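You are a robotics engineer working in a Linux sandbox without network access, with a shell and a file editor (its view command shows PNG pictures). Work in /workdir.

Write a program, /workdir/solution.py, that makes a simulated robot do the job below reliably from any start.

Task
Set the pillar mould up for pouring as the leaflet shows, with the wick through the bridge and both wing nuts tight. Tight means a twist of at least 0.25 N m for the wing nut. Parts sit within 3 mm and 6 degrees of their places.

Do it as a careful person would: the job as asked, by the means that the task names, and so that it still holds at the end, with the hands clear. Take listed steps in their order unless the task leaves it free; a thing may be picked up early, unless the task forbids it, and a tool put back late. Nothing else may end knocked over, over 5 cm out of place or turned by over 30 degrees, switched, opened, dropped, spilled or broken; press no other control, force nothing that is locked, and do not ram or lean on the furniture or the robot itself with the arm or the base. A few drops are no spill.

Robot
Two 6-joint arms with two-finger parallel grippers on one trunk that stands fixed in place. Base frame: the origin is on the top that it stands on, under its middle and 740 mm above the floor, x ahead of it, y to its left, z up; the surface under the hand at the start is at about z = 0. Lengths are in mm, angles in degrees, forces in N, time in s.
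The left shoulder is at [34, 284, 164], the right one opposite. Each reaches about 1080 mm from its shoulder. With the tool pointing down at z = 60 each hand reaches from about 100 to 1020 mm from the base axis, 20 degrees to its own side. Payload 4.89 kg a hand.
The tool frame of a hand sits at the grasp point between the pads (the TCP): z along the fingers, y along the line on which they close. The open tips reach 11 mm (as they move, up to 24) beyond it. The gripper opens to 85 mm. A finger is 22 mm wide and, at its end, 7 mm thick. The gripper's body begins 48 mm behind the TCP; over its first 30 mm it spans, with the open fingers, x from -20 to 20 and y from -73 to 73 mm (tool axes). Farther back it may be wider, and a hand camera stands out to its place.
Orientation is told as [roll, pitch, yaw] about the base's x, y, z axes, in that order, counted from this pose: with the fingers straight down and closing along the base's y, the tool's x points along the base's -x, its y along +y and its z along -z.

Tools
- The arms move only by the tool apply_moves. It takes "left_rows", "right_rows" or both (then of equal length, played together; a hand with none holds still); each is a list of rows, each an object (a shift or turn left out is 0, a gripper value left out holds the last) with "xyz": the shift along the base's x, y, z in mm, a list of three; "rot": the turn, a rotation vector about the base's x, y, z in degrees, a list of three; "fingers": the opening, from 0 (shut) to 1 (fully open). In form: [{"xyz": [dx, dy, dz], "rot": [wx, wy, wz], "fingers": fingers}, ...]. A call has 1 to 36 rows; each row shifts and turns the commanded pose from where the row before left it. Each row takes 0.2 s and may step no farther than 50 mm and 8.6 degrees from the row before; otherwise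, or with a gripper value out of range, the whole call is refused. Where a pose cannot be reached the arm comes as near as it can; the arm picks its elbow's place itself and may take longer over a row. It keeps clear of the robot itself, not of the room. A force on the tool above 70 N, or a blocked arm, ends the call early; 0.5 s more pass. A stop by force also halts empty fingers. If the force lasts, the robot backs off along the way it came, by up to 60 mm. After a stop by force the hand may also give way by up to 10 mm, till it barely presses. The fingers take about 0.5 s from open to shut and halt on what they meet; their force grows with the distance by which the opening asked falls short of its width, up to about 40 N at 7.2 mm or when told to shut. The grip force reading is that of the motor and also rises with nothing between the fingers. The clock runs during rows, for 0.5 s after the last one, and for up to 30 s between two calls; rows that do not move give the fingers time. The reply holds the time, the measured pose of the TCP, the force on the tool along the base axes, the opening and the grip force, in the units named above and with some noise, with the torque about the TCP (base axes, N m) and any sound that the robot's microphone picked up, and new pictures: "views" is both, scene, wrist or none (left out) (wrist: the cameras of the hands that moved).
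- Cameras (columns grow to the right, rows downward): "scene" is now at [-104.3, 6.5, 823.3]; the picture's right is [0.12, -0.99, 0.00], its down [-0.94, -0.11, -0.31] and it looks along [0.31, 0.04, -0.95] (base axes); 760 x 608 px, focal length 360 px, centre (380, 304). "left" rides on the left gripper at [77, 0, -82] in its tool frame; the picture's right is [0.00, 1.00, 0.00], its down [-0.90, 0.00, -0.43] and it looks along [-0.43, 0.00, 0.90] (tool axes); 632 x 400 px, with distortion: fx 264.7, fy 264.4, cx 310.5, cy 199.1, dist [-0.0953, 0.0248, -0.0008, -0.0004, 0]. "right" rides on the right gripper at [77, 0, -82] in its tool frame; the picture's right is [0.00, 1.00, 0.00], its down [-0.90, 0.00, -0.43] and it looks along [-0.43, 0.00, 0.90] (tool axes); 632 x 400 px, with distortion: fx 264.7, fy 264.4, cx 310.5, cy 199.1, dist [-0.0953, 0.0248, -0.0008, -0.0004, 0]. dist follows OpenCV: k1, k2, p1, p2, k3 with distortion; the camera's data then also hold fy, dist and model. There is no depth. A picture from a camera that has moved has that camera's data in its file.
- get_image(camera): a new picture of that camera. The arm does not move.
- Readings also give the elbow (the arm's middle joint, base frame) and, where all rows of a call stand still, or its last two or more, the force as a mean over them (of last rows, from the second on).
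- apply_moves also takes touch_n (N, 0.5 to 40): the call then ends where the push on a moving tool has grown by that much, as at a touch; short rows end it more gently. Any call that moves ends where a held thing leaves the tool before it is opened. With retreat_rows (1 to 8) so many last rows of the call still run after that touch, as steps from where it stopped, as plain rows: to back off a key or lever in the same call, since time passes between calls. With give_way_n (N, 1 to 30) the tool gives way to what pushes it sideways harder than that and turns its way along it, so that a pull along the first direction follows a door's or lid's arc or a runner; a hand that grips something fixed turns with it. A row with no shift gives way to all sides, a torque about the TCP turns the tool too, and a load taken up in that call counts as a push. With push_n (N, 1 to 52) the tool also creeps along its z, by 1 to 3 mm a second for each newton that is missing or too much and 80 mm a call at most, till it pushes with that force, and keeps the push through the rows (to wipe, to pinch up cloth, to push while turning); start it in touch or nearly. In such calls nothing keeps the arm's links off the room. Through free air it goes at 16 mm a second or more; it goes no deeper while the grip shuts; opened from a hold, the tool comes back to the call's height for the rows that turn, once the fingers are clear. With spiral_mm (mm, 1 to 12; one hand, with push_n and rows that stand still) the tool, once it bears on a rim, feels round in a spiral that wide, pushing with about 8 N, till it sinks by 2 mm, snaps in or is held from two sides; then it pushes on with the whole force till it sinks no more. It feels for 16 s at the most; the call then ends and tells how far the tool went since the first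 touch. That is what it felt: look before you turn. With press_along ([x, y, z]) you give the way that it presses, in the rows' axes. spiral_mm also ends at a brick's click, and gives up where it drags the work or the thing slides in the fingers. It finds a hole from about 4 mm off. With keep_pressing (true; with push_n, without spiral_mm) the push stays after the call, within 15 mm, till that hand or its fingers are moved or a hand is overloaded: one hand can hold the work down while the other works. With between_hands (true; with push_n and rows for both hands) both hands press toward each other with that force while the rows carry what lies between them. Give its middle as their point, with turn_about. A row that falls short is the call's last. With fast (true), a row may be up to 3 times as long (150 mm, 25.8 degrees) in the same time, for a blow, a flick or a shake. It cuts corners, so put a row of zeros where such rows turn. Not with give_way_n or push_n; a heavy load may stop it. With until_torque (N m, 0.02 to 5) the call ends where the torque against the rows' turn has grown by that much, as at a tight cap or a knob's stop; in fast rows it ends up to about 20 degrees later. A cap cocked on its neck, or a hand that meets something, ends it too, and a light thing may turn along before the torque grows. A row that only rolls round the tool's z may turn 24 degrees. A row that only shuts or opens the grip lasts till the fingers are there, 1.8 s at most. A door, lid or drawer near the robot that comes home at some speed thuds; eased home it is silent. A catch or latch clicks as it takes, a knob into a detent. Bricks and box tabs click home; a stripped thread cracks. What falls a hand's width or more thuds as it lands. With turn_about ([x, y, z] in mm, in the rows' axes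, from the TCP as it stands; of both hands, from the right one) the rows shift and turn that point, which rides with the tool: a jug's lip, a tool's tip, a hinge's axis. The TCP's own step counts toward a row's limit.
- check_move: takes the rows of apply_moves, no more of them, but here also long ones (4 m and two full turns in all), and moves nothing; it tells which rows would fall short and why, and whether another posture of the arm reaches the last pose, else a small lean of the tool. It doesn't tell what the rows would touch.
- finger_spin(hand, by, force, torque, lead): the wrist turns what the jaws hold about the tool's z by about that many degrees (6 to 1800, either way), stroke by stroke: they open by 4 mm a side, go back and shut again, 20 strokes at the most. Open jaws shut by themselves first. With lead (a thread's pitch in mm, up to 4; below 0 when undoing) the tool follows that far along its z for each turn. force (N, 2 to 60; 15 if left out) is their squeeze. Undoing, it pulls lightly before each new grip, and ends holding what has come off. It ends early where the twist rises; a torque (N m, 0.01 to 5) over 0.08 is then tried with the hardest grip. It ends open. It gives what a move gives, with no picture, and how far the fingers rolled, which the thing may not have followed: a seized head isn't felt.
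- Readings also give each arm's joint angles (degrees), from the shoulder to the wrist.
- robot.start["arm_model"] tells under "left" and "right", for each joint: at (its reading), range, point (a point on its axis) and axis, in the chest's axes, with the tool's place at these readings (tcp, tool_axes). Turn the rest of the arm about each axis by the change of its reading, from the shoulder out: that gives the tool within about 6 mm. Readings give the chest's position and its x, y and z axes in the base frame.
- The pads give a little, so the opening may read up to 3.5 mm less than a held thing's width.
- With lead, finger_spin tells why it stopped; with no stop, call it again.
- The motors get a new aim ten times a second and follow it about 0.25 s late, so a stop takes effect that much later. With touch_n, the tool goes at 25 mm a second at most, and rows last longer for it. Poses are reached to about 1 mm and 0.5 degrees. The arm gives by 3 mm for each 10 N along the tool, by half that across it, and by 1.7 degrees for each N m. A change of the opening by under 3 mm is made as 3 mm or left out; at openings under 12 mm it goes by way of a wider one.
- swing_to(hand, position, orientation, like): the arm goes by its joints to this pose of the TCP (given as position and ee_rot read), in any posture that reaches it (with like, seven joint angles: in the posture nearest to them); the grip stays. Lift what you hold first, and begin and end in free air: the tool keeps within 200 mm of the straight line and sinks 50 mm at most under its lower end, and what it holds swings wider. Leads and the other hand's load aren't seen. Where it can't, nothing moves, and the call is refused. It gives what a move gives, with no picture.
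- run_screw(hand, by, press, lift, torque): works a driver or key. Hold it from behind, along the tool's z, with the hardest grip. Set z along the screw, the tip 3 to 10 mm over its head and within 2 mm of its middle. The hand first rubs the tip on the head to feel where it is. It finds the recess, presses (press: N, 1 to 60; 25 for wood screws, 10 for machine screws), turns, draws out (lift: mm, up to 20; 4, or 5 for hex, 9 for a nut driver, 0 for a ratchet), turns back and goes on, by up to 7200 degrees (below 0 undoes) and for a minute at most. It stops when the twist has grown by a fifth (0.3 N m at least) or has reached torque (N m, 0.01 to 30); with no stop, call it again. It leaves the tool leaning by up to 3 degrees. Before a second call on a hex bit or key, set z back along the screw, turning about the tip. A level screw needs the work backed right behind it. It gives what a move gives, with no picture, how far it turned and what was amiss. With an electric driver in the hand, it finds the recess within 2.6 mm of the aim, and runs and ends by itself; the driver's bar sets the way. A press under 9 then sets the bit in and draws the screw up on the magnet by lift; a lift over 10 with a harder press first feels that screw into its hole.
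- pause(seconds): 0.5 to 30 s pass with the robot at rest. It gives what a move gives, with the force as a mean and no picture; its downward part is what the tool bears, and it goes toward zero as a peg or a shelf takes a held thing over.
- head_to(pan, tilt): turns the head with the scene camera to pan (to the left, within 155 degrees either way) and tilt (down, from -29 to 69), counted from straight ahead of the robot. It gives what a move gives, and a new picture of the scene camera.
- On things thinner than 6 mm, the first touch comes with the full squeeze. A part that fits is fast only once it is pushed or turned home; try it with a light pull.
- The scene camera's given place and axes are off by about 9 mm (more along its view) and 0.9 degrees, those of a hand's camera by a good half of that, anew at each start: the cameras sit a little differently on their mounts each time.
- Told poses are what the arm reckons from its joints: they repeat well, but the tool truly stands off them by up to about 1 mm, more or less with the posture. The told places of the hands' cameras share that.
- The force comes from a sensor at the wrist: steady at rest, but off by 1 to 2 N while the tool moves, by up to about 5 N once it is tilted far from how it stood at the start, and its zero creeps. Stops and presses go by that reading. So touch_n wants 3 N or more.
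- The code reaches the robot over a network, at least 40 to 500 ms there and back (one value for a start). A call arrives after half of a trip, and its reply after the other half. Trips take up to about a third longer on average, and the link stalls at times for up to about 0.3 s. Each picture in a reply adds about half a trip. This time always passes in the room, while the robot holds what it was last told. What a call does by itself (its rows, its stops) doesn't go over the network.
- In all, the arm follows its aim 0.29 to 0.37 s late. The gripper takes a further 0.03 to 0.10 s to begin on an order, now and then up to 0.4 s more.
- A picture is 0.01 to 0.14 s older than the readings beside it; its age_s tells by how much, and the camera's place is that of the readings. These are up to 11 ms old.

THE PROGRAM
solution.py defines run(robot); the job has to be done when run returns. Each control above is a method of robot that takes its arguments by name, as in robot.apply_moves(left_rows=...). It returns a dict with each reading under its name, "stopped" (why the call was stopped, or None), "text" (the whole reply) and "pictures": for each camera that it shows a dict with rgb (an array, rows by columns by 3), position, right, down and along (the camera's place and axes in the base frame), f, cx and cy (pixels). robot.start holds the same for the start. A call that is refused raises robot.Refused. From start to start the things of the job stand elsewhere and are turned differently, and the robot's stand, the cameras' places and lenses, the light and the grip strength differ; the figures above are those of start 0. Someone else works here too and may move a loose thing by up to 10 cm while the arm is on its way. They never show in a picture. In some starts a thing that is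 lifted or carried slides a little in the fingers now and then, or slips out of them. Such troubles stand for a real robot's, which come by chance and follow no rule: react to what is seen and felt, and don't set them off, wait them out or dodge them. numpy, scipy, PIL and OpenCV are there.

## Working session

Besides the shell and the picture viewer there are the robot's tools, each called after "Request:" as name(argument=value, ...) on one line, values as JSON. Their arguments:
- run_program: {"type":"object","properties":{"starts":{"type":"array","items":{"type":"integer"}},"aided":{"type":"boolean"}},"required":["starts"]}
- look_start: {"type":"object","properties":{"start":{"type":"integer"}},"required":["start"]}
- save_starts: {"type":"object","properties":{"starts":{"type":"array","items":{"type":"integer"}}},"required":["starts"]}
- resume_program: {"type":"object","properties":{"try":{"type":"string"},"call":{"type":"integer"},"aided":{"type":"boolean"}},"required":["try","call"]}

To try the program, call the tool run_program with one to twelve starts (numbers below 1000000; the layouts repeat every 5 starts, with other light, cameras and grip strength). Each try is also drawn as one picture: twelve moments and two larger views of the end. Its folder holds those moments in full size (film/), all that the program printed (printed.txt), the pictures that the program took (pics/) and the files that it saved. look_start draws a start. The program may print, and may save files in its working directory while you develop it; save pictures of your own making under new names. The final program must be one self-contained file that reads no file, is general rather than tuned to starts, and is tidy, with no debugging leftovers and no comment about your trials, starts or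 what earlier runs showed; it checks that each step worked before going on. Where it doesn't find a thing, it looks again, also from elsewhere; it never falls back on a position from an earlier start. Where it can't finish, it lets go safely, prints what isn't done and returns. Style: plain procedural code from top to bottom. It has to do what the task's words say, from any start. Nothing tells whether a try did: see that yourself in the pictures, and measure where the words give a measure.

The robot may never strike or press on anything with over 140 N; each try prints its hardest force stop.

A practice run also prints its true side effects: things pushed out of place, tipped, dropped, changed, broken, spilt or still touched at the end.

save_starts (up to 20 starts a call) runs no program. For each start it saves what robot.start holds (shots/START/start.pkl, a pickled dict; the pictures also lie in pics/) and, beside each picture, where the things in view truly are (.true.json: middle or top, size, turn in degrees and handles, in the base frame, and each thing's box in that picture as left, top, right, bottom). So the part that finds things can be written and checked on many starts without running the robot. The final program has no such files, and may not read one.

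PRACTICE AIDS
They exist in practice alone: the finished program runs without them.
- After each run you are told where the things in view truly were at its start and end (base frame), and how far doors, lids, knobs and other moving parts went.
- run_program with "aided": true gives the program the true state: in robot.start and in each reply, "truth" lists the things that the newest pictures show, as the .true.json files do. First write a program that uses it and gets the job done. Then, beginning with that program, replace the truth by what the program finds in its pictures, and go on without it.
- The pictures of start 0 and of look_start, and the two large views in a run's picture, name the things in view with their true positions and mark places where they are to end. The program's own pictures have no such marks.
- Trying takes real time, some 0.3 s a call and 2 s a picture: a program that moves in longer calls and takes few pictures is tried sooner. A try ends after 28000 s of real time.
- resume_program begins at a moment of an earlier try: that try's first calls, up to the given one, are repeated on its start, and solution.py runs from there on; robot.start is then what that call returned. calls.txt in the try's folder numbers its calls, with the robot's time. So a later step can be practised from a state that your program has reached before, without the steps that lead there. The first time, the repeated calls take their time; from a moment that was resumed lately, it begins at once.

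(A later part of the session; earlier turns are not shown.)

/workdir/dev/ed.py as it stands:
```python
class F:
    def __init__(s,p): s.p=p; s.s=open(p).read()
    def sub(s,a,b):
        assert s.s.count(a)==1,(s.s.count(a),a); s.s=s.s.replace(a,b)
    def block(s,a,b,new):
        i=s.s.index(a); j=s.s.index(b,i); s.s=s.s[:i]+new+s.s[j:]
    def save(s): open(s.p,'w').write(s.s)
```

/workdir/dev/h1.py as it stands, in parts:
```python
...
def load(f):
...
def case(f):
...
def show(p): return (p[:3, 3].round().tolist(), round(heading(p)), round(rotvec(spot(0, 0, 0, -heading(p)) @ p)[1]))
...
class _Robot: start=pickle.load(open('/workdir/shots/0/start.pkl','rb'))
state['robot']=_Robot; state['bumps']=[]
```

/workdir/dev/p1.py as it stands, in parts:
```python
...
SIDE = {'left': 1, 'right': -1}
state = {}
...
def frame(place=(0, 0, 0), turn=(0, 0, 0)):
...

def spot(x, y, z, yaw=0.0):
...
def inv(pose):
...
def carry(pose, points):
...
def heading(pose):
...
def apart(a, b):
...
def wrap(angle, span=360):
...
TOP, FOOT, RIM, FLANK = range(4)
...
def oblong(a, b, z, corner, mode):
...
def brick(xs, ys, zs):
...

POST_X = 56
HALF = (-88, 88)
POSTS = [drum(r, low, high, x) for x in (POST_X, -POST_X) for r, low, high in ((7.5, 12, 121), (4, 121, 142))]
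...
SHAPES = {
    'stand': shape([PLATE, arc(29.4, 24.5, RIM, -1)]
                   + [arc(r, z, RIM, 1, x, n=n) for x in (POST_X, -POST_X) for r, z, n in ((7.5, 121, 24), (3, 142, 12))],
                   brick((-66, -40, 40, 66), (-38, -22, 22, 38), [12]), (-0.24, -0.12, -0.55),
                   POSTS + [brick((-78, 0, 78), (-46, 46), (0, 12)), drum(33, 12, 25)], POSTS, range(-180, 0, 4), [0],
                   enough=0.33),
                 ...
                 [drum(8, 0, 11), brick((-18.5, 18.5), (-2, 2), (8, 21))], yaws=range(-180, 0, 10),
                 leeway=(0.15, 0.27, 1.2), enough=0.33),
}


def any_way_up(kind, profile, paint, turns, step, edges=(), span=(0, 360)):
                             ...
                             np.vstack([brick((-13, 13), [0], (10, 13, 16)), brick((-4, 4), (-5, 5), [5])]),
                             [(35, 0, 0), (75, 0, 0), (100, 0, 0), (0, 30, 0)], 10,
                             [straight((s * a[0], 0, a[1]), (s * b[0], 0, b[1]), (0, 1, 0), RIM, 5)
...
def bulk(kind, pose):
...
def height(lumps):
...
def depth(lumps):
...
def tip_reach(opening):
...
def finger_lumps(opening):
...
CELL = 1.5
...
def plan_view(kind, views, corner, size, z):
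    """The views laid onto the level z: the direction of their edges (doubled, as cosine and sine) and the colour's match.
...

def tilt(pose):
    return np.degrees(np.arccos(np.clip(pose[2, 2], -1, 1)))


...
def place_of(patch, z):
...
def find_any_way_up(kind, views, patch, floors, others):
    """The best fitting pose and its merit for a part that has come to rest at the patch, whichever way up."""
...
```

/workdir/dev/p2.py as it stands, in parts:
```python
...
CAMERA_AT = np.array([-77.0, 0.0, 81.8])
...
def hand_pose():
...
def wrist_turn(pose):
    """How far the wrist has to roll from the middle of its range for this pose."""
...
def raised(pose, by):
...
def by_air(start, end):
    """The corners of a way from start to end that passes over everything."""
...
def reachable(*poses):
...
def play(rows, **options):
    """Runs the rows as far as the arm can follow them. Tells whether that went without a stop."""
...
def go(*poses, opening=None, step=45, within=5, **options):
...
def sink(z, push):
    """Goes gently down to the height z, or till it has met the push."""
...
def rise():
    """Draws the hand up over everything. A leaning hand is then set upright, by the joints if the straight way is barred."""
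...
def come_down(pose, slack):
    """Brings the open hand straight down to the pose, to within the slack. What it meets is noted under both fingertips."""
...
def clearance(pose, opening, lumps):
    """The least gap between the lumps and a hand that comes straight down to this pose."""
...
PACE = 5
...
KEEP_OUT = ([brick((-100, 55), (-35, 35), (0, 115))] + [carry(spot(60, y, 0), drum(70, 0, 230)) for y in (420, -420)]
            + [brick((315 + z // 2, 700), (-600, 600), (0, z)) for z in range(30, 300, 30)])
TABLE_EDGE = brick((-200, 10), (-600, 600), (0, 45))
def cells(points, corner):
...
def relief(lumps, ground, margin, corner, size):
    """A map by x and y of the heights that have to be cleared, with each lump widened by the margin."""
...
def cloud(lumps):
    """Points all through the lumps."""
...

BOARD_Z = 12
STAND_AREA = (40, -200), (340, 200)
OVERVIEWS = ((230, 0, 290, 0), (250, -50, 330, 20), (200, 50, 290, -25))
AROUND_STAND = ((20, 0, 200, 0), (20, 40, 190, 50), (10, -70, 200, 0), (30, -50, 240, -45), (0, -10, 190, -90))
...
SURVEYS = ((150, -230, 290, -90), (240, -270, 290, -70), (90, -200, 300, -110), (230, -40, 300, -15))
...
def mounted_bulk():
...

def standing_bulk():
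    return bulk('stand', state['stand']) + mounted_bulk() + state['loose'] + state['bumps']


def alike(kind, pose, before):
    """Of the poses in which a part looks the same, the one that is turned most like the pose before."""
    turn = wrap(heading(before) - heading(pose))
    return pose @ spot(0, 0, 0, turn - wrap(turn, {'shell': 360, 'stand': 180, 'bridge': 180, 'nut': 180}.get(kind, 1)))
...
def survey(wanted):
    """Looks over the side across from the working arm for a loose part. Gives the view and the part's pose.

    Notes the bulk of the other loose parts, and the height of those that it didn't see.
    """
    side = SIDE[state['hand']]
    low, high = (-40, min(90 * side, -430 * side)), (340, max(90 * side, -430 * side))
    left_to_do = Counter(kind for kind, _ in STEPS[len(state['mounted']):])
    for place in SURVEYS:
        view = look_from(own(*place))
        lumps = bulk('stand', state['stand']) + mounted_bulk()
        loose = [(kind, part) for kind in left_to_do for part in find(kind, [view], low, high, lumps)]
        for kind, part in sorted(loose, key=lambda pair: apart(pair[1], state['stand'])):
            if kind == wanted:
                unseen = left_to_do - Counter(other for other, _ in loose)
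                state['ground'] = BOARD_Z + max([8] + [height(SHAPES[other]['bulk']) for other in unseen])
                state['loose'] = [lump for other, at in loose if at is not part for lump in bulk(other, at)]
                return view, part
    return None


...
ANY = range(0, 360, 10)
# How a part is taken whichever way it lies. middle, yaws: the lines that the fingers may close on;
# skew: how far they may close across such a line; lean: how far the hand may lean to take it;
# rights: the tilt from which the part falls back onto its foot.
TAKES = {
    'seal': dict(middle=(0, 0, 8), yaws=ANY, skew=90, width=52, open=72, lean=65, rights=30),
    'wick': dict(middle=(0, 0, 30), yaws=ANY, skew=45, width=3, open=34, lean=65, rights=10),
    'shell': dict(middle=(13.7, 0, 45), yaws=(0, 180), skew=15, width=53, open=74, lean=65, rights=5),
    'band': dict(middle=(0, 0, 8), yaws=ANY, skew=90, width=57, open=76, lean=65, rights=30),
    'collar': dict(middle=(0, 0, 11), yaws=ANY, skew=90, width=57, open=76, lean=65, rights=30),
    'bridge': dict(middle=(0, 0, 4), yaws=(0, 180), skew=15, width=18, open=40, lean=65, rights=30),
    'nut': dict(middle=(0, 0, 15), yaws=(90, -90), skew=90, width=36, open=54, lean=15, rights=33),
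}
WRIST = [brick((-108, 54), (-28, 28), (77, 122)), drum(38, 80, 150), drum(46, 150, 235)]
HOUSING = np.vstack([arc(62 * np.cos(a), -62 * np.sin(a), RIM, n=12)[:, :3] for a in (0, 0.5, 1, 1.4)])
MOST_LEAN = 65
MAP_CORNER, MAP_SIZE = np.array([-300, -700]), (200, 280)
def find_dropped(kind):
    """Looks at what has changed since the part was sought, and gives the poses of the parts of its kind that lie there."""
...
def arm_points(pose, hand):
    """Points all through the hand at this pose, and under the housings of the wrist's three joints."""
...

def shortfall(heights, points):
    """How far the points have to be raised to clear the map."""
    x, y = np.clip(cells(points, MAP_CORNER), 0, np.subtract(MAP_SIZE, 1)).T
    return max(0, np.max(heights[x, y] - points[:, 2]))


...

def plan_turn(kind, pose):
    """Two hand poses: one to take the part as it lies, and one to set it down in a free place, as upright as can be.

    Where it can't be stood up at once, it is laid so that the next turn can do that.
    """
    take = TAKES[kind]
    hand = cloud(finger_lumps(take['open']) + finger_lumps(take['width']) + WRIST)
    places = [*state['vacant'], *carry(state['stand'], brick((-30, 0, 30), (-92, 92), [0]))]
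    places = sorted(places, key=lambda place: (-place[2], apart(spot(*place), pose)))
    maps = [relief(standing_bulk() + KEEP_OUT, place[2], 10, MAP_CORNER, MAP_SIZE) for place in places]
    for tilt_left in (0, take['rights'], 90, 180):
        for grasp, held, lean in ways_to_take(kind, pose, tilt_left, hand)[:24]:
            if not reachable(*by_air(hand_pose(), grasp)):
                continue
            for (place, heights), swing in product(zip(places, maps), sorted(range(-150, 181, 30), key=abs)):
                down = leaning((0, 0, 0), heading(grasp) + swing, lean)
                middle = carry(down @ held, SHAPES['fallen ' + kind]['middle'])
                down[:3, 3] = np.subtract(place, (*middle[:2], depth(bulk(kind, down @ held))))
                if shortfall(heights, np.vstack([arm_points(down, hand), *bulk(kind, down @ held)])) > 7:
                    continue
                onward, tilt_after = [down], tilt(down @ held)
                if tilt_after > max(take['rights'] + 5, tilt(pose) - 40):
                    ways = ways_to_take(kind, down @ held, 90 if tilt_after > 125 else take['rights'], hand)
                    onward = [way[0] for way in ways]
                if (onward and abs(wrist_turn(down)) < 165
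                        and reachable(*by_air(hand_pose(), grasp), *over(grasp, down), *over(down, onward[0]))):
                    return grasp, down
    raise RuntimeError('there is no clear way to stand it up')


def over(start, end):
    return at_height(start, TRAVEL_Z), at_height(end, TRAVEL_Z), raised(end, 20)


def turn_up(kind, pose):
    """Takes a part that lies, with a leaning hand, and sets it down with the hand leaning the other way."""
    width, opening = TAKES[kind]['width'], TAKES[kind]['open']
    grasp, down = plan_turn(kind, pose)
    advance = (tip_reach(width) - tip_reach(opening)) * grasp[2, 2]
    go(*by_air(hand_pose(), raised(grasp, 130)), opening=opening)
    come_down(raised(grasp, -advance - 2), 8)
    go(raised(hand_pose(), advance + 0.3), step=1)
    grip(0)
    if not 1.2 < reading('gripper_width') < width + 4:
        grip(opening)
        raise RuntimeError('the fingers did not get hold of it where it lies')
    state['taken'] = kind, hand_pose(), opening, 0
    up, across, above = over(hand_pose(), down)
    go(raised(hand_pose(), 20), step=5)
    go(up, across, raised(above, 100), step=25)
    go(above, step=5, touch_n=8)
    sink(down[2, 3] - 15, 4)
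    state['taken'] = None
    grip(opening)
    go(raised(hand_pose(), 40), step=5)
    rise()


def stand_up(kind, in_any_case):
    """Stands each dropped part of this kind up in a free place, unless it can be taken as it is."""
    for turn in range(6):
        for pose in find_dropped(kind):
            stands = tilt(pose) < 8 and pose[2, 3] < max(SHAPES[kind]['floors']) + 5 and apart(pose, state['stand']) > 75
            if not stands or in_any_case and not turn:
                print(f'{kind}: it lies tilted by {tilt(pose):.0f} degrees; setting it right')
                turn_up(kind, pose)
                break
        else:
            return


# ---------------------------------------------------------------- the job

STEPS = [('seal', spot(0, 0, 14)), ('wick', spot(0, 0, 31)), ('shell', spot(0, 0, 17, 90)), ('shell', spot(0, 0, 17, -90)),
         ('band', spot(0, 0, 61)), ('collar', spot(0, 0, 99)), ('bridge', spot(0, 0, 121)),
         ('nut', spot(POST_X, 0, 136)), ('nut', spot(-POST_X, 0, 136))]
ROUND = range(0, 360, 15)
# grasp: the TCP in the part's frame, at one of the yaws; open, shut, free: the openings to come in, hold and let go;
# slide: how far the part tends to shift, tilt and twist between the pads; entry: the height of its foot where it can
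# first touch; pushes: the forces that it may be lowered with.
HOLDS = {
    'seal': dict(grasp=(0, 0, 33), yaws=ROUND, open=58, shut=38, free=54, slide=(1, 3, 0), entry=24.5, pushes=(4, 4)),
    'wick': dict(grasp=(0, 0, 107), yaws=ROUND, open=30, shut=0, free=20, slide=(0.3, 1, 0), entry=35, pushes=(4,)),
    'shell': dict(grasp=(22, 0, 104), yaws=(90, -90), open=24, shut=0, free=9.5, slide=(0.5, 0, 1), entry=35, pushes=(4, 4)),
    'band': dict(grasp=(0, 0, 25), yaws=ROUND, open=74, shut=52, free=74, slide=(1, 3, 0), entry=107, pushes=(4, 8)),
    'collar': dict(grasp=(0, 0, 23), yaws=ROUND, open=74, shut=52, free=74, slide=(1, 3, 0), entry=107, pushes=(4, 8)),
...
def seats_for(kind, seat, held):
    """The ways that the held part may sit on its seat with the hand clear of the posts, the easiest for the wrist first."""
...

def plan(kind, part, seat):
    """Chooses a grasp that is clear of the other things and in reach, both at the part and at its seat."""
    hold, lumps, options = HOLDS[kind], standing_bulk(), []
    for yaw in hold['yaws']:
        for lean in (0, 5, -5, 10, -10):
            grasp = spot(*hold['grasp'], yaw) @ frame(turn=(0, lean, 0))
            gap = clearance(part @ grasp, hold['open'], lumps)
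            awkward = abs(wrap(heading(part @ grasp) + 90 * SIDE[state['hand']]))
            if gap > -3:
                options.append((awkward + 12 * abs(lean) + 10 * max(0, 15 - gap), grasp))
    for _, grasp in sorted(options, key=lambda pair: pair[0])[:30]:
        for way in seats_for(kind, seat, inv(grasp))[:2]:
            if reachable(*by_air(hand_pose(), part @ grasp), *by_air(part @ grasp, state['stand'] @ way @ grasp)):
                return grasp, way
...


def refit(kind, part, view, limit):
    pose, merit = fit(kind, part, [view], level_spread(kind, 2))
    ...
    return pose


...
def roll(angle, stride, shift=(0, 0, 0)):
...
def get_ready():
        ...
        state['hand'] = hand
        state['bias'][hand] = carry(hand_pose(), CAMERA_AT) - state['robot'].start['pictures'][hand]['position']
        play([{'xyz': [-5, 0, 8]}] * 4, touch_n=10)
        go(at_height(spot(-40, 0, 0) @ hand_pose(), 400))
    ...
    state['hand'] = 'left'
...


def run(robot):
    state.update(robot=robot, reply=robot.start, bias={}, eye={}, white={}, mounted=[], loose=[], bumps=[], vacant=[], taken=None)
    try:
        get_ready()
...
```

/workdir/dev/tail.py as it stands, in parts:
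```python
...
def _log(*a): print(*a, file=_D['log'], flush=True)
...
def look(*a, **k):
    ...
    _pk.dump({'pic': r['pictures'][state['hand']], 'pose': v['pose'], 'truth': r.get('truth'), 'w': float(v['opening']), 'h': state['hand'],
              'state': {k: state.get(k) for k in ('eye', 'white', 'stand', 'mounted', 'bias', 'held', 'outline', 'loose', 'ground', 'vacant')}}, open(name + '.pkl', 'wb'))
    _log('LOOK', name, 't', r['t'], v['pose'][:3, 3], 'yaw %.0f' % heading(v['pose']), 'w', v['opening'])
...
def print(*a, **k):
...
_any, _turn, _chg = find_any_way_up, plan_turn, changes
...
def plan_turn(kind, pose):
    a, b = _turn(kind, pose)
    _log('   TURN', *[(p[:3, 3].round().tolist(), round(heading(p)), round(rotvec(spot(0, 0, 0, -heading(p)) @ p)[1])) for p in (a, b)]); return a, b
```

View /workdir/tmp/m.png

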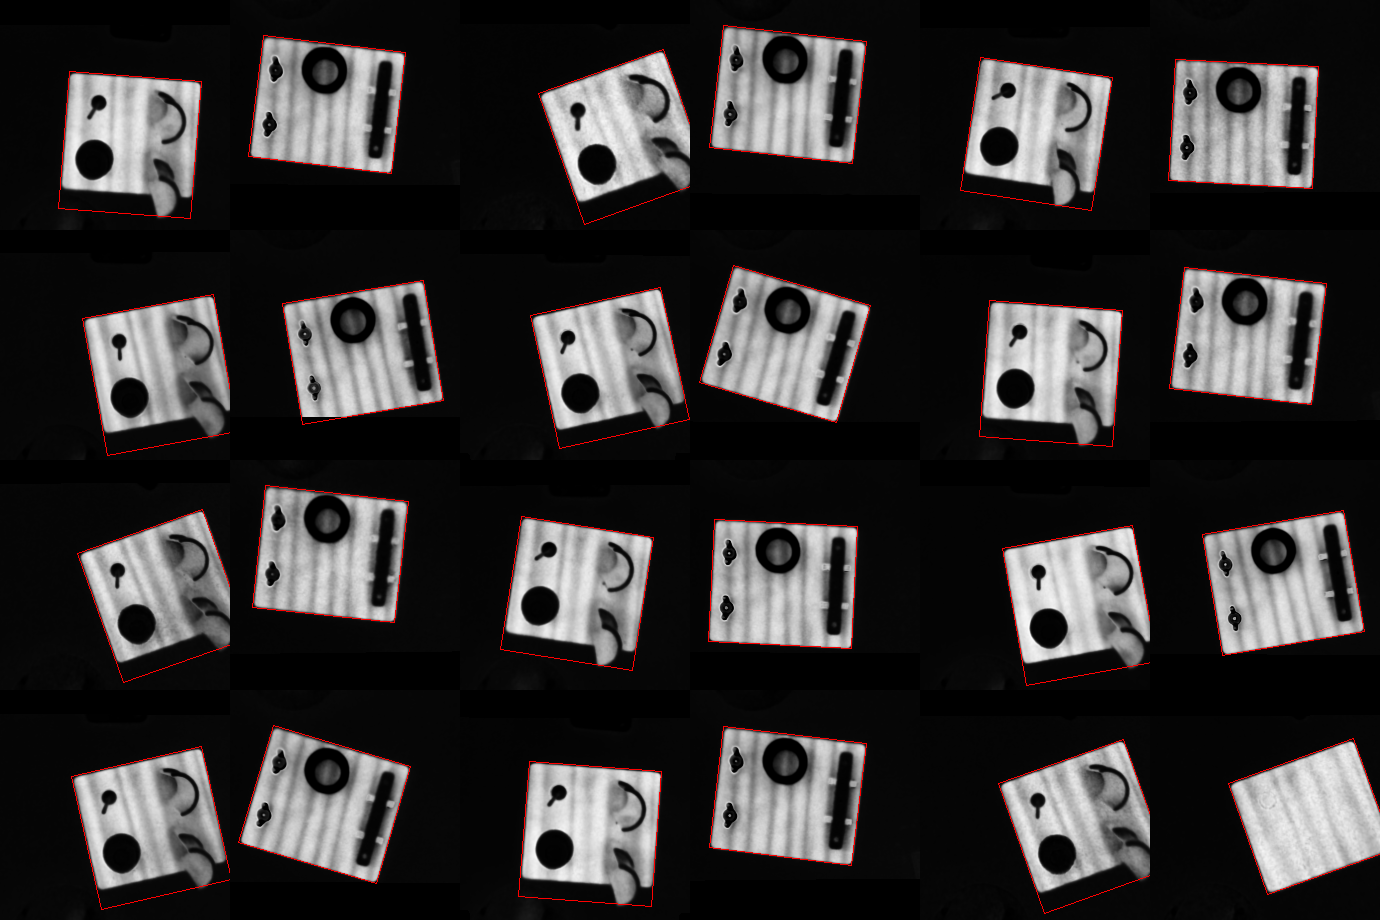

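```bash
cd /workdir/dev; cp p1.py p1_v6.py; cp p2.py p2_v6.py; cat > /tmp/e.py <<'E'
from ed import F
f=F('p1.py')
f.sub("""                 leeway=(0.15, 0.27, 1.2), enough=0.33),
}
""","""                 leeway=(0.15, 0.27, 1.2), enough=0.33),
    'board': {'colour': (0.3, -0.23, -0.7), 'leeway': (0.12, 0.14, 0.6)},
}
""")
f.sub("[(35, 0, 0), (75, 0, 0), (100, 0, 0), (0, 30, 0)], 10,","[(35, 0, 0), (89, 15, -15), (89, -15, 15), (121, 0, 0), (180, 0, 0), (0, 30, 0)], 10,")
f.sub('''def tilt(pose):''','''def find_board(view, low, high):
    """The bulk of the wooden board that the view shows between the corners low and high, as a list of lumps."""
    wood = plan_view('board', [view], low, tuple(np.int32(np.subtract(high, low) / CELL)), BOARD_Z)[2] > 0.25
    wood = ndimage.distance_transform_edt(ndimage.binary_fill_holes(ndimage.binary_closing(wood, iterations=3))) > 20 / CELL
    if wood.sum() * CELL ** 2 < 5000:
        return []
    middle, size, yaw = cv2.minAreaRect(np.float32(np.argwhere(wood.T) * CELL + low))
    rim = oblong(round(size[0] / 2 + 19), round(size[1] / 2 + 19), 0, 0, RIM)[:, :3]
    return [carry(spot(*middle, 0, yaw), np.vstack([rim, rim + (0, 0, BOARD_Z)]))]


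def tilt(pose):''')
f.sub("POST_X = 56\n","BOARD_Z = 12\nPOST_X = 56\n")
f.save()
f=F('p2.py')
f.sub("BOARD_Z = 12\n","")
f.save()
E
PYTHONPATH=. python /tmp/e.py; cd ..; cat > /tmp/v.py <<'E'
exec(open('/workdir/dev/h1.py').read())
for t in ((89,15,-15),(89,-15,15),(121,0,0)):
    M=frame(turn=t); print(tilt(M),M[2,0])
for s in list(range(100,121)):
  run=glob.glob(f'/workdir/runs/04[47]_start{s}')[-1]; out=[]
  for k in ('seal','band','nut'):
    fs=sorted(glob.glob(f'{run}/*_{k}_look_from.pkl'))
    if not fs: continue
    v=load(fs[0]); side=SIDE[v['hand']]
    low, high = (-40, min(90 * side, -430 * side)), (340, max(90 * side, -430 * side))
    b=find_board(v,low,high)
    r=cv2.minAreaRect(np.float32(b[0][:,:2])) if b else None
    out.append(r and (np.round(r[0]).tolist(),sorted(np.round(r[1]).tolist()),round(r[2])))
  print(s,out)
E
python /tmp/v.py
```

```text
89.91284534805507 -0.32752582062183455
89.91284534805507 0.32752582062183455
121.0 0.0
100 [([166.0, 260.0], [188.0, 196.0], 4), ([166.0, 253.0], [174.0, 196.0], 4), ([116.0, -213.0], [180.0, 212.0], 7)]
101 [([211.0, 240.0], [174.0, 196.0], 70), ([211.0, 240.0], [174.0, 196.0], 70), ([117.0, -228.0], [182.0, 214.0], 6)]
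102 [([145.0, 244.0], [184.0, 198.0], 9), ([146.0, 238.0], [174.0, 198.0], 9), ([111.0, -184.0], [180.0, 214.0], 3)]
103 [([209.0, 259.0], [190.0, 196.0], 80), ([207.0, 251.0], [174.0, 196.0], 80), ([169.0, -187.0], [182.0, 212.0], 81)]
104 [([194.0, 250.0], [186.0, 198.0], 78), ([192.0, 244.0], [174.0, 198.0], 77), ([113.0, -199.0], [180.0, 212.0], 16)]
105 [([167.0, 258.0], [186.0, 198.0], 4), ([167.0, 251.0], [174.0, 198.0], 4), ([117.0, -211.0], [180.0, 212.0], 7)]
106 [([212.0, 246.0], [188.0, 198.0], 70), ([210.0, 240.0], [174.0, 198.0], 70), ([121.0, -229.0], [180.0, 212.0], 6)]
107 [([147.0, 243.0], [186.0, 198.0], 9), ([147.0, 237.0], [174.0, 198.0], 9), ([110.0, -184.0], [182.0, 214.0], 3)]
108 [([208.0, 261.0], [190.0, 196.0], 80), ([207.0, 253.0], [174.0, 198.0], 80), ([170.0, -186.0], [182.0, 214.0], 80)]
109 [([196.0, 250.0], [188.0, 198.0], 77), ([194.0, 243.0], [174.0, 198.0], 77), ([112.0, -198.0], [182.0, 212.0], 16)]
110 [([166.0, 258.0], [186.0, 196.0], 4), ([166.0, 252.0], [174.0, 198.0], 4), ([117.0, -211.0], [182.0, 214.0], 7)]
111 [([211.0, 241.0], [176.0, 198.0], 70), ([211.0, 240.0], [174.0, 198.0], 70)]
112 [([146.0, 243.0], [184.0, 196.0], 9), ([147.0, 237.0], [172.0, 198.0], 9), ([111.0, -184.0], [180.0, 212.0], 3)]
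113 [([206.0, 252.0], [174.0, 198.0], 80), ([206.0, 251.0], [174.0, 196.0], 80), ([170.0, -187.0], [180.0, 212.0], 80)]
114 [([195.0, 250.0], [186.0, 198.0], 77), ([193.0, 244.0], [174.0, 196.0], 77), ([111.0, -199.0], [182.0, 214.0], 16)]
115 [([167.0, 259.0], [188.0, 196.0], 4), ([167.0, 252.0], [174.0, 198.0], 4), ([116.0, -212.0], [180.0, 214.0], 7)]
116 [([210.0, 241.0], [174.0, 198.0], 70), ([210.0, 241.0], [174.0, 198.0], 70), ([118.0, -230.0], [182.0, 214.0], 6)]
117 [([145.0, 242.0], [184.0, 198.0], 9), ([146.0, 237.0], [174.0, 198.0], 9)]
118 [([209.0, 258.0], [188.0, 196.0], 80), ([208.0, 251.0], [174.0, 198.0], 80), ([169.0, -186.0], [182.0, 214.0], 81)]
119 [([194.0, 243.0], [174.0, 198.0], 77), ([194.0, 243.0], [174.0, 196.0], 77), ([112.0, -200.0], [180.0, 212.0], 16)]
120 [([167.0, 259.0], [186.0, 196.0], 5), ([167.0, 253.0], [174.0, 198.0], 4), ([117.0, -212.0], [180.0, 214.0], 7)]
```

```bash
cd /workdir; nproc; cat > /tmp/n.py <<'E'
exec(open('/workdir/dev/h1.py').read())
from multiprocessing import Pool
def one(f):
    try:
        if pickle.load(open(f,'rb'))['kind']!='nut': return None
        a=case(f)
    except Exception as e: return None
    t=a['t']
    if t is None or np.linalg.norm(t['centre'][:2]-place_of(a['patch'],20))>25: return None
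    M,q=find_any_way_up('nut',a['vs'],a['patch'],a['floors'],a['others']); m=carry(M,SHAPES['fallen nut']['middle'])
    return '%s true %3d old %3.0f %.2f new %3.0f xz %5.2f q %.2f err %s'%(f[14:],t['tilt'],tilt(a['pose']),a['q'],tilt(M),M[2,0],q,m-t['centre'])
with Pool(4) as p:
    for r in p.map(one,sorted(glob.glob('/workdir/runs/0[34]*/any_*.pkl'))):
        if r: print(r)
E
OMP_NUM_THREADS=1 timeout 570 python /tmp/n.py
```

```text
2
038_start21/any_235.pkl true  90 old  86 0.34 new  87 xz -0.30 q 0.36 err [0.1 0.7 1.7]
038_start21/any_241.pkl true  90 old  90 0.32 new  90 xz -0.29 q 0.32 err [ 0.  -0.1 -0.6]
038_start21/any_247.pkl true 121 old 116 0.43 new 116 xz  0.12 q 0.44 err [0.9 1.1 2.8]
038_start21/any_253.pkl true  90 old  92 0.43 new  92 xz  0.26 q 0.43 err [0.5 0.1 0.5]
038_start21/any_259.pkl true 121 old  99 0.33 new 118 xz  0.04 q 0.37 err [-0.2 -0.3  0. ]
039_start20/any_028.pkl true  90 old  89 0.39 new  89 xz -0.28 q 0.39 err [-1.4  0.8  0.9]
039_start20/any_034.pkl true  90 old  89 0.40 new  89 xz -0.24 q 0.40 err [-1.3  0.8 -0.5]
039_start20/any_040.pkl true  90 old  89 0.40 new  89 xz -0.24 q 0.40 err [-1.2  0.7 -0.7]
040_start21/any_089.pkl true 180 old  23 0.33 new 167 xz  0.02 q 0.38 err [1.2 0.2 0.5]
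040_start21/any_095.pkl true  90 old  89 0.30 new  89 xz  0.15 q 0.30 err [-0.2 -0.1  0.1]
040_start21/any_101.pkl true 121 old  99 0.36 new 115 xz  0.01 q 0.38 err [ 0.4 -0.2  3.1]
040_start21/any_107.pkl true  90 old  98 0.44 new  99 xz  0.18 q 0.44 err [ 0.8  0.3 -0.1]
040_start21/any_135.pkl true  90 old  95 0.35 new  96 xz  0.27 q 0.37 err [ 0.  -0.1  1.6]
040_start21/any_141.pkl true  90 old  95 0.36 new  95 xz -0.36 q 0.37 err [-0.4 -0.6  1.4]
040_start21/any_147.pkl true  90 old 100 0.38 new 100 xz -0.26 q 0.38 err [ 1.1 -0.4  1.6]
040_start21/any_153.pkl true  90 old  99 0.39 new  99 xz  0.14 q 0.39 err [ 0.9  0.4 -0.2]
040_start21/any_159.pkl true  90 old  96 0.41 new  97 xz -0.21 q 0.40 err [0.7 0.1 1.6]
040_start23/any_100.pkl true  90 old  92 0.41 new  92 xz  0.27 q 0.41 err [-1.1 -0.1  1.4]
040_start24/any_105.pkl true  90 old  96 0.40 new  96 xz  0.19 q 0.40 err [-0.6 -1.6 -0.8]
040_start24/any_115.pkl true  90 old  96 0.38 new  96 xz  0.23 q 0.39 err [-0.4 -1.7  1.2]
041_start16/any_127.pkl true 180 old  10 0.28 new 167 xz  0.01 q 0.28 err [ 0.3 -0.5  1.6]
041_start16/any_133.pkl true 180 old   8 0.37 new 172 xz -0.11 q 0.38 err [ 1.4 -0.2 -0.5]
041_start16/any_139.pkl true 180 old   8 0.33 new 172 xz  0.11 q 0.38 err [ 1.1 -0.1 -0.1]
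041_start16/any_145.pkl true 180 old   8 0.34 new 172 xz  0.10 q 0.38 err [ 1.  -0.2 -0.3]
041_start16/any_151.pkl true 180 old  38 0.29 new 172 xz  0.09 q 0.35 err [ 1.1 -0.1  0.3]
041_start17/any_101.pkl true  89 old  89 0.45 new  89 xz -0.37 q 0.44 err [-0.3 -0.1 -0.1]
041_start17/any_107.pkl true  88 old  88 0.42 new  88 xz -0.37 q 0.43 err [-0.4  0.2 -0.3]
041_start17/any_113.pkl true  88 old  88 0.43 new  88 xz -0.37 q 0.42 err [-0.5  0.1 -0.4]
041_start17/any_119.pkl true  88 old  88 0.40 new  88 xz -0.37 q 0.40 err [-0.4  0.   0.5]
041_start17/any_125.pkl true  88 old  88 0.42 new  88 xz -0.37 q 0.43 err [-0.4  0.1  0.1]
041_start17/any_131.pkl true  88 old  88 0.43 new  88 xz -0.37 q 0.43 err [-0.3 -0.  -0.1]
041_start17/any_137.pkl true  88 old  88 0.39 new  88 xz -0.38 q 0.38 err [-0.2 -0.1  0.9]
041_start18/any_089.pkl true 121 old  92 0.34 new 115 xz -0.08 q 0.38 err [ 0.1 -0.3  1.4]
041_start18/any_095.pkl true 121 old  91 0.32 new 116 xz -0.03 q 0.37 err [-0.1 -0.3  0.8]
041_start18/any_101.pkl true 121 old  92 0.33 new 116 xz -0.06 q 0.36 err [ 0.1 -0.3  1.6]
041_start19/any_113.pkl true  90 old  90 0.31 new  90 xz  0.30 q 0.32 err [0.4 1.5 2.1]
041_start19/any_119.pkl true  93 old  93 0.34 new  93 xz -0.31 q 0.34 err [-0.2 -0.5  0.7]
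041_start19/any_125.pkl true  90 old  91 0.37 new  91 xz -0.32 q 0.37 err [-0.2  0.3  0.8]
041_start19/any_131.pkl true  90 old  90 0.35 new  90 xz -0.32 q 0.36 err [-0.1  0.4  1.1]
041_start19/any_137.pkl true  90 old  92 0.38 new  92 xz -0.27 q 0.38 err [-0.7 -0.1  0.3]
044_start107/any_095.pkl true  90 old  89 0.38 new  89 xz  0.29 q 0.38 err [-0.5 -0.5  0.1]
047_start118/any_131.pkl true 121 old  93 0.35 new  91 xz  0.06 q 0.33 err [-1.6  1.   1.1]
```

```bash
cd /workdir/dev; cat > /tmp/e.py <<'E'
from ed import F
f=F('p1.py')
f.sub("round(size[0] / 2 + 19), round(size[1] / 2 + 19)","round(size[0] / 2 + 20), round(size[1] / 2 + 20)")
f.save()
f=F('p2.py')
# bias
f.sub("""        state['bias'][hand] = carry(hand_pose(), CAMERA_AT) - state['robot'].start['pictures'][hand]['position']
""","""        bias = carry(hand_pose(), CAMERA_AT) - state['robot'].start['pictures'][hand]['position']
        state['bias'][hand] = bias * (np.linalg.norm(bias) < 3)
""")
# boards
f.sub("""def standing_bulk():
    return bulk('stand', state['stand']) + mounted_bulk() + state['loose'] + state['bumps']
""","""def standing_bulk():
    return bulk('stand', state['stand']) + mounted_bulk() + state['loose'] + state['bumps']


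def boards():
    return state['boards']['left'] + state['boards']['right']
""")
f.sub("""    Notes the bulk of the other loose parts, and the height of those that it didn't see.
""","""    Notes the board there, the bulk of the other loose parts, and the height of the tall ones that it didn't see.
""")
f.sub("""        lumps = bulk('stand', state['stand']) + mounted_bulk()
        loose =""","""        if place == SURVEYS[0]:
            state['boards'][state['hand']] = find_board(view, low, high)
        lumps = bulk('stand', state['stand']) + mounted_bulk()
        loose =""")
f.sub("""                state['ground'] = BOARD_Z + max([8] + [height(SHAPES[other]['bulk']) for other in unseen])
""","""                state['ground'] = BOARD_Z + (height(SHAPES['wick']['bulk']) if unseen['wick'] or unseen['shell'] else 8)
""")
f.sub("""    state.update(robot=robot, reply=robot.start, bias={}, eye={}, white={}, mounted=[], loose=[], bumps=[], vacant=[], taken=None)
""","""    state.update(robot=robot, reply=robot.start, bias={}, eye={}, white={}, boards={'left': [], 'right': []},
                 mounted=[], loose=[], bumps=[], vacant=[], taken=None)
""")
f.block("# How a part is taken whichever way it lies.","WRIST = [","""# How a part is taken whichever way it lies. middle, yaws: the lines that the fingers may close on;
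# skew: how far they may close across such a line; rights: the tilt from which the part falls back onto its foot.
TAKES = {
    'seal': dict(middle=(0, 0, 8), yaws=ANY, skew=90, width=52, open=72, rights=30),
    'wick': dict(middle=(0, 0, 30), yaws=ANY, skew=45, width=3, open=34, rights=10),
    'shell': dict(middle=(4, 0, 40), yaws=(0, 180), skew=0, width=54, open=74, rights=5),
    'band': dict(middle=(0, 0, 8), yaws=ANY, skew=90, width=57, open=76, rights=30),
    'collar': dict(middle=(0, 0, 11), yaws=ANY, skew=90, width=57, open=76, rights=30),
    'bridge': dict(middle=(0, 0, 4), yaws=(0, 180), skew=0, width=18, open=34, rights=30),
    'nut': dict(middle=(0, 0, 15), yaws=(90, -90), skew=90, width=36, open=52, rights=15),
}
""")
f.block("def shortfall(","def over(start, end)",'''def table_map(ground=0, margin=0):
    return relief(standing_bulk() + boards() + KEEP_OUT, ground, margin, MAP_CORNER, MAP_SIZE)


def read_off(grid, points):
    x, y = np.moveaxis(np.clip(cells(points, MAP_CORNER), 0, np.subtract(MAP_SIZE, 1)), -1, 0)
    return grid[x, y]


def shortfall(heights, points):
    """How far the points have to be raised to clear the map."""
    return max(0, np.max(read_off(heights, points) - points[:, 2]))


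def open_table():
    """A map of how far the bare table reaches all round each place, on the half that the working hand looks after."""
    y = SIDE[state['hand']] * (MAP_CORNER[1] + PACE * np.arange(MAP_SIZE[1]))
    bare = (table_map() + relief([TABLE_EDGE], 0, 0, MAP_CORNER, MAP_SIZE) == 0) & (-400 < y) & (y < 110)
    return PACE * ndimage.distance_transform_edt(bare)


def leaning(place, yaw, lean):
    return spot(*place, yaw) @ frame(turn=(0, lean, 0))


def ways_to_take(kind, pose, tilt_left, hand):
    """The clear ways to take a part as it lies so that it can be turned till this tilt is left, the easiest first.

    Each is a hand pose, the part's pose in that hand, and the lean that the hand is to end with.
    The bite is how deep the line that the fingers close on lies within the pads, counted from their lowest corner.
    """
    take, floor, ways = TAKES[kind], depth(bulk(kind, pose)), []
    heights = table_map(floor if floor > BOARD_Z + 6 else BOARD_Z * (floor > BOARD_Z / 2))
    lines = [pose @ spot(*take['middle'], yaw) for yaw in take['yaws']]
    flattest = min(abs(line[2, 1]) for line in lines)
    skews = range(-take['skew'], take['skew'] + 1, 15) if tilt_left == 180 else [0]
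    for line, skew, lean in product(lines, skews, range(-MOST_LEAN, MOST_LEAN + 1, 10)):
        if abs(line[2, 1]) > flattest + 0.05:
            continue
        yaw, _, pitch = Rotation.from_matrix(line[:3, :3]).as_euler('ZXY', degrees=True)
        lean_after = lean - pitch + np.clip(pitch, -tilt_left, tilt_left)
        level = leaning(line[:3, 3], yaw + skew, lean)
        if abs(lean_after) > MOST_LEAN or abs(wrist_turn(level)) > 165:
            continue
        bite = 11
        for _ in range(2):
            grasp = level @ spot((bite - 11) * np.clip(lean / 20, -1, 1), 0, tip_reach(take['width']) - bite)
            lift = shortfall(heights, arm_points(grasp, hand) - (0, 0, 0.5))
            bite = max(2, bite - lift / abs(level[2, :3]).sum())
        if lift < 2.5:
            held = inv(raised(grasp, lift)) @ leaning(line[:3, 3], yaw, pitch) @ inv(line) @ pose
            ways.append((max(abs(lean), abs(lean_after)) + 3 * (lift - bite) + abs(skew), raised(grasp, lift), held, lean_after))
    return [way[1:] for way in sorted(ways, key=lambda way: way[0])]


def free_places(pose):
    """Places to set a part down, the nearest first: on the bare table, or where other parts stood on this hand's board."""
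    spots = brick(range(60, 300, 20), range(-380, 400, 20), [0])
    places = [place for place in state['vacant'] if SIDE[state['hand']] * place[1] < 0]
    for place in sorted(spots[read_off(open_table(), spots) > 40], key=lambda place: apart(spot(*place), pose)):
        if all(np.linalg.norm(place - other) > 45 for other in places):
            places.append(place)
    return sorted(places, key=lambda place: apart(spot(*place), pose))[:8]


def plan_turn(kind, pose):
    """Two hand poses: one to take the part as it lies, and one to set it down in a free place, as upright as can be.

    Where it can't be stood up at once, it is laid so that the next turn can do that. Gives None if there is no clear way.
    """
    take, places, heights = TAKES[kind], free_places(pose), table_map(margin=10)
    hand = cloud(finger_lumps(take['open']) + finger_lumps(take['width']) + WRIST)
    for tilt_left in (0, take['rights'], 90, 180):
        for grasp, held, lean in ways_to_take(kind, pose, tilt_left, hand)[:24]:
            if not reachable(*by_air(hand_pose(), grasp)):
                continue
            for place, swing in product(places, sorted(range(-150, 181, 30), key=abs)):
                down = leaning((0, 0, 0), heading(grasp) + swing, lean)
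                middle = carry(down @ held, SHAPES['fallen ' + kind]['middle'])
                down[:3, 3] = np.subtract(place, (*middle[:2], depth(bulk(kind, down @ held))))
                if shortfall(heights, np.vstack([arm_points(down, hand), *bulk(kind, down @ held)])) > 7:
                    continue
                onward, tilt_after = [down], tilt(down @ held)
                if tilt_after > max(take['rights'] + 5, tilt(pose) - 40):
                    ways = ways_to_take(kind, down @ held, 90 if tilt_after > 125 else take['rights'], hand)
                    onward = [way[0] for way in ways]
                if (onward and abs(wrist_turn(down)) < 165
                        and reachable(*by_air(hand_pose(), grasp), *over(grasp, down), *over(down, onward[0]))):
                    return grasp, down
    return None


def plan_drag(kind, pose):
    """A pose for the shut fingers to press on a part's top, and the shift that brings it out onto the bare table."""
    heights, room, body = table_map(), open_table(), cloud(bulk(kind, pose))[::7]
    middle = carry(pose, SHAPES['fallen ' + kind]['middle'])
    top = body[np.argmax(body[:, 2] - 0.5 * np.linalg.norm((body - middle)[:, :2], axis=1))]
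    shifts, hand = brick(range(-120, 121, 8), range(-120, 121, 8), [0]), cloud(finger_lumps(0) + WRIST)
    lengths, gaps = np.linalg.norm(shifts, axis=1), read_off(room, body + shifts[:, None]).min(axis=1)
    useful = (gaps > 10) & (lengths > 15)
    for shift in shifts[useful][np.argsort((lengths - 4 * np.minimum(gaps, 30))[useful])][:40]:
        steps = np.linspace(0, 1, 12)[:, None] * shift
        if np.ptp(np.maximum.accumulate(np.sum(read_off(heights, body + steps[:, None]) > body[:, 2] + 3, axis=1))):
            continue
        for turn, lean in product(range(0, 360, 45), (0, 20, -20)):
            press = leaning(top, np.degrees(np.arctan2(*shift[1::-1])) + turn, lean) @ spot(0, 0, tip_reach(0))
            points = arm_points(press, hand) + (0, 0, 5)
            if (abs(wrist_turn(press)) < 165 and not shortfall(heights, (points + steps[:, None]).reshape(-1, 3))
                    and reachable(*by_air(hand_pose(), press), frame(shift) @ press)):
                return press, shift
    return None


def drag(press, shift):
    go(*by_air(hand_pose(), raised(press, 60)), opening=0)
    go(raised(press, 15), step=5, touch_n=8)
    sink(press[2, 3] - 8, 4)
    play(roll(0, 1, shift, 4), push_n=6)
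    rise()


''')
f.sub("""def turn_up(kind, pose):""","""def turn_up(kind, grasp, down):""")
f.sub("""    grasp, down = plan_turn(kind, pose)
""","")
f.sub("come_down(raised(grasp, -advance - 2), 8)","come_down(raised(grasp, -advance - 2), 6)")
f.block("def stand_up(","# ---------------------------------------------------------------- the job",'''def stand_up(kind, in_any_case):
    """Stands each dropped part of this kind up in a free place, unless it can be taken as it is."""
    for turn in range(6):
        for pose in find_dropped(kind):
            stands = tilt(pose) < 8 and pose[2, 3] < max(SHAPES[kind]['floors']) + 5 and apart(pose, state['stand']) > 75
            if stands and grasps(kind, pose) and (turn or not in_any_case):
                continue
            print(f'{kind}: it lies tilted by {tilt(pose):.0f} degrees; setting it right')
            poses = plan_turn(kind, pose)
            pull = None if poses else plan_drag(kind, pose)
            state['bumps'] = []
            if poses:
                turn_up(kind, *poses)
                break
            if pull:
                drag(*pull)
                break
        else:
            return


''')
f.block("def plan(kind, part, seat):","def refit(",'''def grasps(kind, part):
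    """The grasps of an upright part that are clear of the other things, the easiest first."""
    hold, options = HOLDS[kind], []
    lumps = [lump for lump in standing_bulk() + boards() if height([lump]) > part[2, 3] + 3]
    for yaw, lean in product(hold['yaws'], (0, 5, -5, 10, -10)):
        grasp = spot(*hold['grasp'], yaw) @ frame(turn=(0, lean, 0))
        gap = clearance(part @ grasp, hold['open'], lumps)
        awkward = abs(wrap(heading(part @ grasp) + 90 * SIDE[state['hand']]))
        if gap > -3:
            options.append((awkward + 12 * abs(lean) + 10 * max(0, 15 - gap), grasp))
    return [grasp for _, grasp in sorted(options, key=lambda pair: pair[0])]


def plan(kind, part, seat):
    """Chooses a grasp that is in reach, both at the part and at its seat."""
    for grasp in grasps(kind, part)[:30]:
        for way in seats_for(kind, seat, inv(grasp))[:2]:
            if reachable(*by_air(hand_pose(), part @ grasp), *by_air(part @ grasp, state['stand'] @ way @ grasp)):
                return grasp, way
    raise RuntimeError('there is no clear way to take it')


''')
f.sub("    play(roll(0, 1, shift, 4), push_n=6)\n","    n = 1 + int(np.linalg.norm(shift) / 5)\n    play([{'xyz': (shift / n).tolist()}] * n, push_n=6)\n")
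f.save()
f=F('tail.py')
f.block("def plan_turn(kind, pose):","\0" if False else "    _log('   TURN'","""_drag = plan_drag
def plan_drag(kind, pose):
    r = _drag(kind, pose); _log('   DRAG', r and (r[0][:3, 3], round(heading(r[0])), r[1])); return r
def plan_turn(kind, pose):
    r = _turn(kind, pose)
    if not r: _log('   TURN none'); return r
    a, b = r
""")
f.sub("'ground', 'vacant')","'ground', 'vacant', 'boards', 'bumps')")
f.save()
f=F('h1.py')
f.sub("state['bumps']=[]","state['bumps']=[]; state['boards']={'left':[],'right':[]}")
f.save()
E
PYTHONPATH=. python /tmp/e.py; cd ..; cat > /tmp/t.py <<'E'
exec(open('/workdir/dev/h1.py').read())
from multiprocessing import Pool
def setup(f):
    a=case(f); run=os.path.dirname(f); k=a['kind']; st=dict(state)
    state['boards']={'left':[],'right':[]}
    for x in sorted(glob.glob(f'{run}/*_look_from.pkl')):
        if int(os.path.basename(x)[:3])>a['n']: break
        if f'_{k}_' not in os.path.basename(x): continue
        v=load(x); side=SIDE[v['hand']]
        if np.linalg.norm(v['pose'][:2,3]-(150,-230*side))<5:
            b=find_board(v,(-40, min(90 * side, -430 * side)), (340, max(90 * side, -430 * side))); bs={'left':[],'right':[]}; bs[v['hand']]=b
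            state.update(st); state['boards']=bs; break
    state['bumps']=[]
    return a
def one(f):
    try: a=setup(f)
    except Exception as e: return None
    if a['q']<0.27: return None
    k=a['kind']; t0=time.time(); M=a['pose']
    r=plan_turn(k,M); t1=time.time(); d=plan_drag(k,M)
    return '%s %s %s tilt %.0f | %s %.0fs | drag %s %.0fs'%(f[14:-4],k,carry(M,SHAPES['fallen '+k]['middle']).round(),tilt(M),r and [show(p) for p in r],t1-t0,d and (show(d[0]),d[1]),time.time()-t1)
if __name__=='__main__':
  with Pool(2) as p:
    for r in p.imap(one,sorted(sum([glob.glob('/workdir/runs/'+g) for g in sys.argv[1:]],[]))):
        if r: print(r,flush=True)
E
OMP_NUM_THREADS=1 timeout 570 python /tmp/t.py '04[47]*/any_*.pkl' '041_start1[689]/any_*.pkl'
```

```text
041_start16/any_127 nut [ 67. -85.   9.] tilt 10 | [([66.0, -86.0, 25.0], -111, 5), ([120.0, -80.0, 26.0], -81, 1)] 0s | drag (([73.0, -87.0, 42.0], 0, 20), array([16.,  0.,  0.])) 0s
041_start16/any_133 nut [ 104. -185.   30.] tilt 8 | [([103.0, -186.0, 46.0], -114, 5), ([104.0, -184.0, 38.0], -114, -1)] 0s | drag (([110.0, -186.0, 66.0], 95, 0), array([-8., 88.,  0.])) 0s
041_start16/any_139 nut [ 105. -183.   31.] tilt 8 | [([104.0, -185.0, 47.0], 65, -5), ([104.0, -184.0, 38.0], 65, 1)] 0s | drag (([103.0, -186.0, 65.0], 95, 0), array([-8., 88.,  0.])) 0s
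041_start16/any_145 nut [ 107. -184.   31.] tilt 8 | [([106.0, -185.0, 47.0], 64, -5), ([104.0, -184.0, 38.0], 64, 1)] 0s | drag (([112.0, -188.0, 66.0], 95, 0), array([-8., 88.,  0.])) 0s
041_start16/any_151 nut [ 108. -182.   29.] tilt 38 | [([107.0, -179.0, 44.0], -139, -5), ([104.0, -184.0, 38.0], -139, -1)] 0s | drag (([115.0, -186.0, 72.0], 95, 0), array([-8., 88.,  0.])) 0s
041_start18/any_089 nut [ 18. -99.   4.] tilt 92 | [([17.0, -112.0, 24.0], 88, -45), ([78.0, -132.0, 34.0], 178, 47)] 0s | drag (([16.0, -98.0, 36.0], 79, 0), array([24., 16.,  0.])) 0s
041_start18/any_095 nut [ 18. -99.   4.] tilt 91 | [([18.0, -112.0, 24.0], 88, -45), ([78.0, -132.0, 35.0], 178, 46)] 0s | drag (([19.0, -100.0, 36.0], 79, 0), array([24., 16.,  0.])) 0s
041_start18/any_101 nut [ 18. -99.   5.] tilt 92 | [([17.0, -112.0, 24.0], 88, -45), ([79.0, -132.0, 34.0], 178, 47)] 0s | drag (([19.0, -99.0, 37.0], 79, 0), array([24., 16.,  0.])) 0s
041_start19/any_113 nut [  32. -110.   10.] tilt 90 | [([29.0, -109.0, 25.0], -68, 15), ([67.0, -137.0, 34.0], -68, 15)] 1s | drag (([26.0, -116.0, 40.0], 53, -20), array([24., 32.,  0.])) 0s
041_start19/any_119 nut [  28. -114.    9.] tilt 93 | [([25.0, -111.0, 23.0], 106, -5), ([47.0, -152.0, 35.0], 106, -5)] 1s | drag (([23.0, -120.0, 39.0], 53, -20), array([24., 32.,  0.])) 0s
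041_start19/any_125 nut [  21. -115.    9.] tilt 91 | [([18.0, -112.0, 23.0], 108, -5), ([47.0, -152.0, 34.0], 108, -5)] 1s | drag (([17.0, -121.0, 39.0], 45, -20), array([32., 32.,  0.])) 0s
041_start19/any_131 nut [  21. -115.    9.] tilt 90 | [([18.0, -112.0, 23.0], 108, -5), ([47.0, -152.0, 34.0], 108, -5)] 1s | drag (([14.0, -121.0, 39.0], 45, -20), array([32., 32.,  0.])) 0s
041_start19/any_137 nut [  43. -149.   20.] tilt 92 | [([43.0, -142.0, 37.0], 96, 25), ([38.0, -164.0, 35.0], 36, -52)] 0s | drag (([43.0, -149.0, 52.0], 83, 0), array([ 8., 64.,  0.])) 0s
044_start104/any_028 seal [153. 109.  21.] tilt 24 | [([153.0, 107.0, 39.0], 86, 25), ([239.0, 71.0, 26.0], 86, 1)] 0s | drag (([159.0, 109.0, 57.0], 27, 20), array([ 96., -32.,   0.])) 0s
044_start107/any_095 nut [  52. -142.   20.] tilt 89 | [([64.0, -139.0, 36.0], -165, -45), ([84.0, -143.0, 36.0], -165, 43)] 0s | drag (([50.0, -150.0, 50.0], 75, -20), array([24., 88.,  0.])) 0s
047_start107/any_054 shell [142. 168.  24.] tilt 91 | [([141.0, 171.0, 34.0], 25, 45), ([94.0, 180.0, 58.0], 25, -46)] 0s | drag (([141.0, 168.0, 62.0], 20, 0), array([120., -56.,   0.])) 0s
047_start107/any_063 shell [142. 160.  24.] tilt 90 | [([142.0, 164.0, 34.0], 26, 45), ([93.0, 179.0, 58.0], 26, -45)] 0s | drag (([149.0, 162.0, 60.0], 23, 20), array([120., -48.,   0.])) 0s
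047_start107/any_072 shell [136. 153.  19.] tilt 92 | None 0s | drag (([142.0, 159.0, 55.0], 27, 20), array([120., -40.,   0.])) 0s
047_start107/any_081 shell [136. 153.  18.] tilt 92 | None 0s | drag (([143.0, 155.0, 54.0], 30, 20), array([120., -32.,   0.])) 0s
047_start107/any_090 shell [136. 153.  18.] tilt 92 | None 0s | drag (([142.0, 157.0, 53.0], 30, 20), array([120., -32.,   0.])) 0s
047_start107/any_099 shell [136. 152.  17.] tilt 88 | None 0s | drag (([144.0, 159.0, 52.0], 30, 20), array([120., -32.,   0.])) 0s
047_start107/any_108 shell [136. 153.  18.] tilt 86 | None 0s | drag (([148.0, 161.0, 54.0], 30, 20), array([120., -32.,   0.])) 0s
047_start107/any_117 shell [136. 152.  17.] tilt 88 | None 0s | drag (([144.0, 159.0, 53.0], 30, 20), array([120., -32.,   0.])) 0s
047_start118/any_131 nut [261.  81.   9.] tilt 93 | [([266.0, 76.0, 25.0], -46, 25), ([155.0, -143.0, 34.0], 14, -53)] 0s | drag (([261.0, 82.0, 41.0], -90, 0), array([  0., -16.,   0.])) 0s
```

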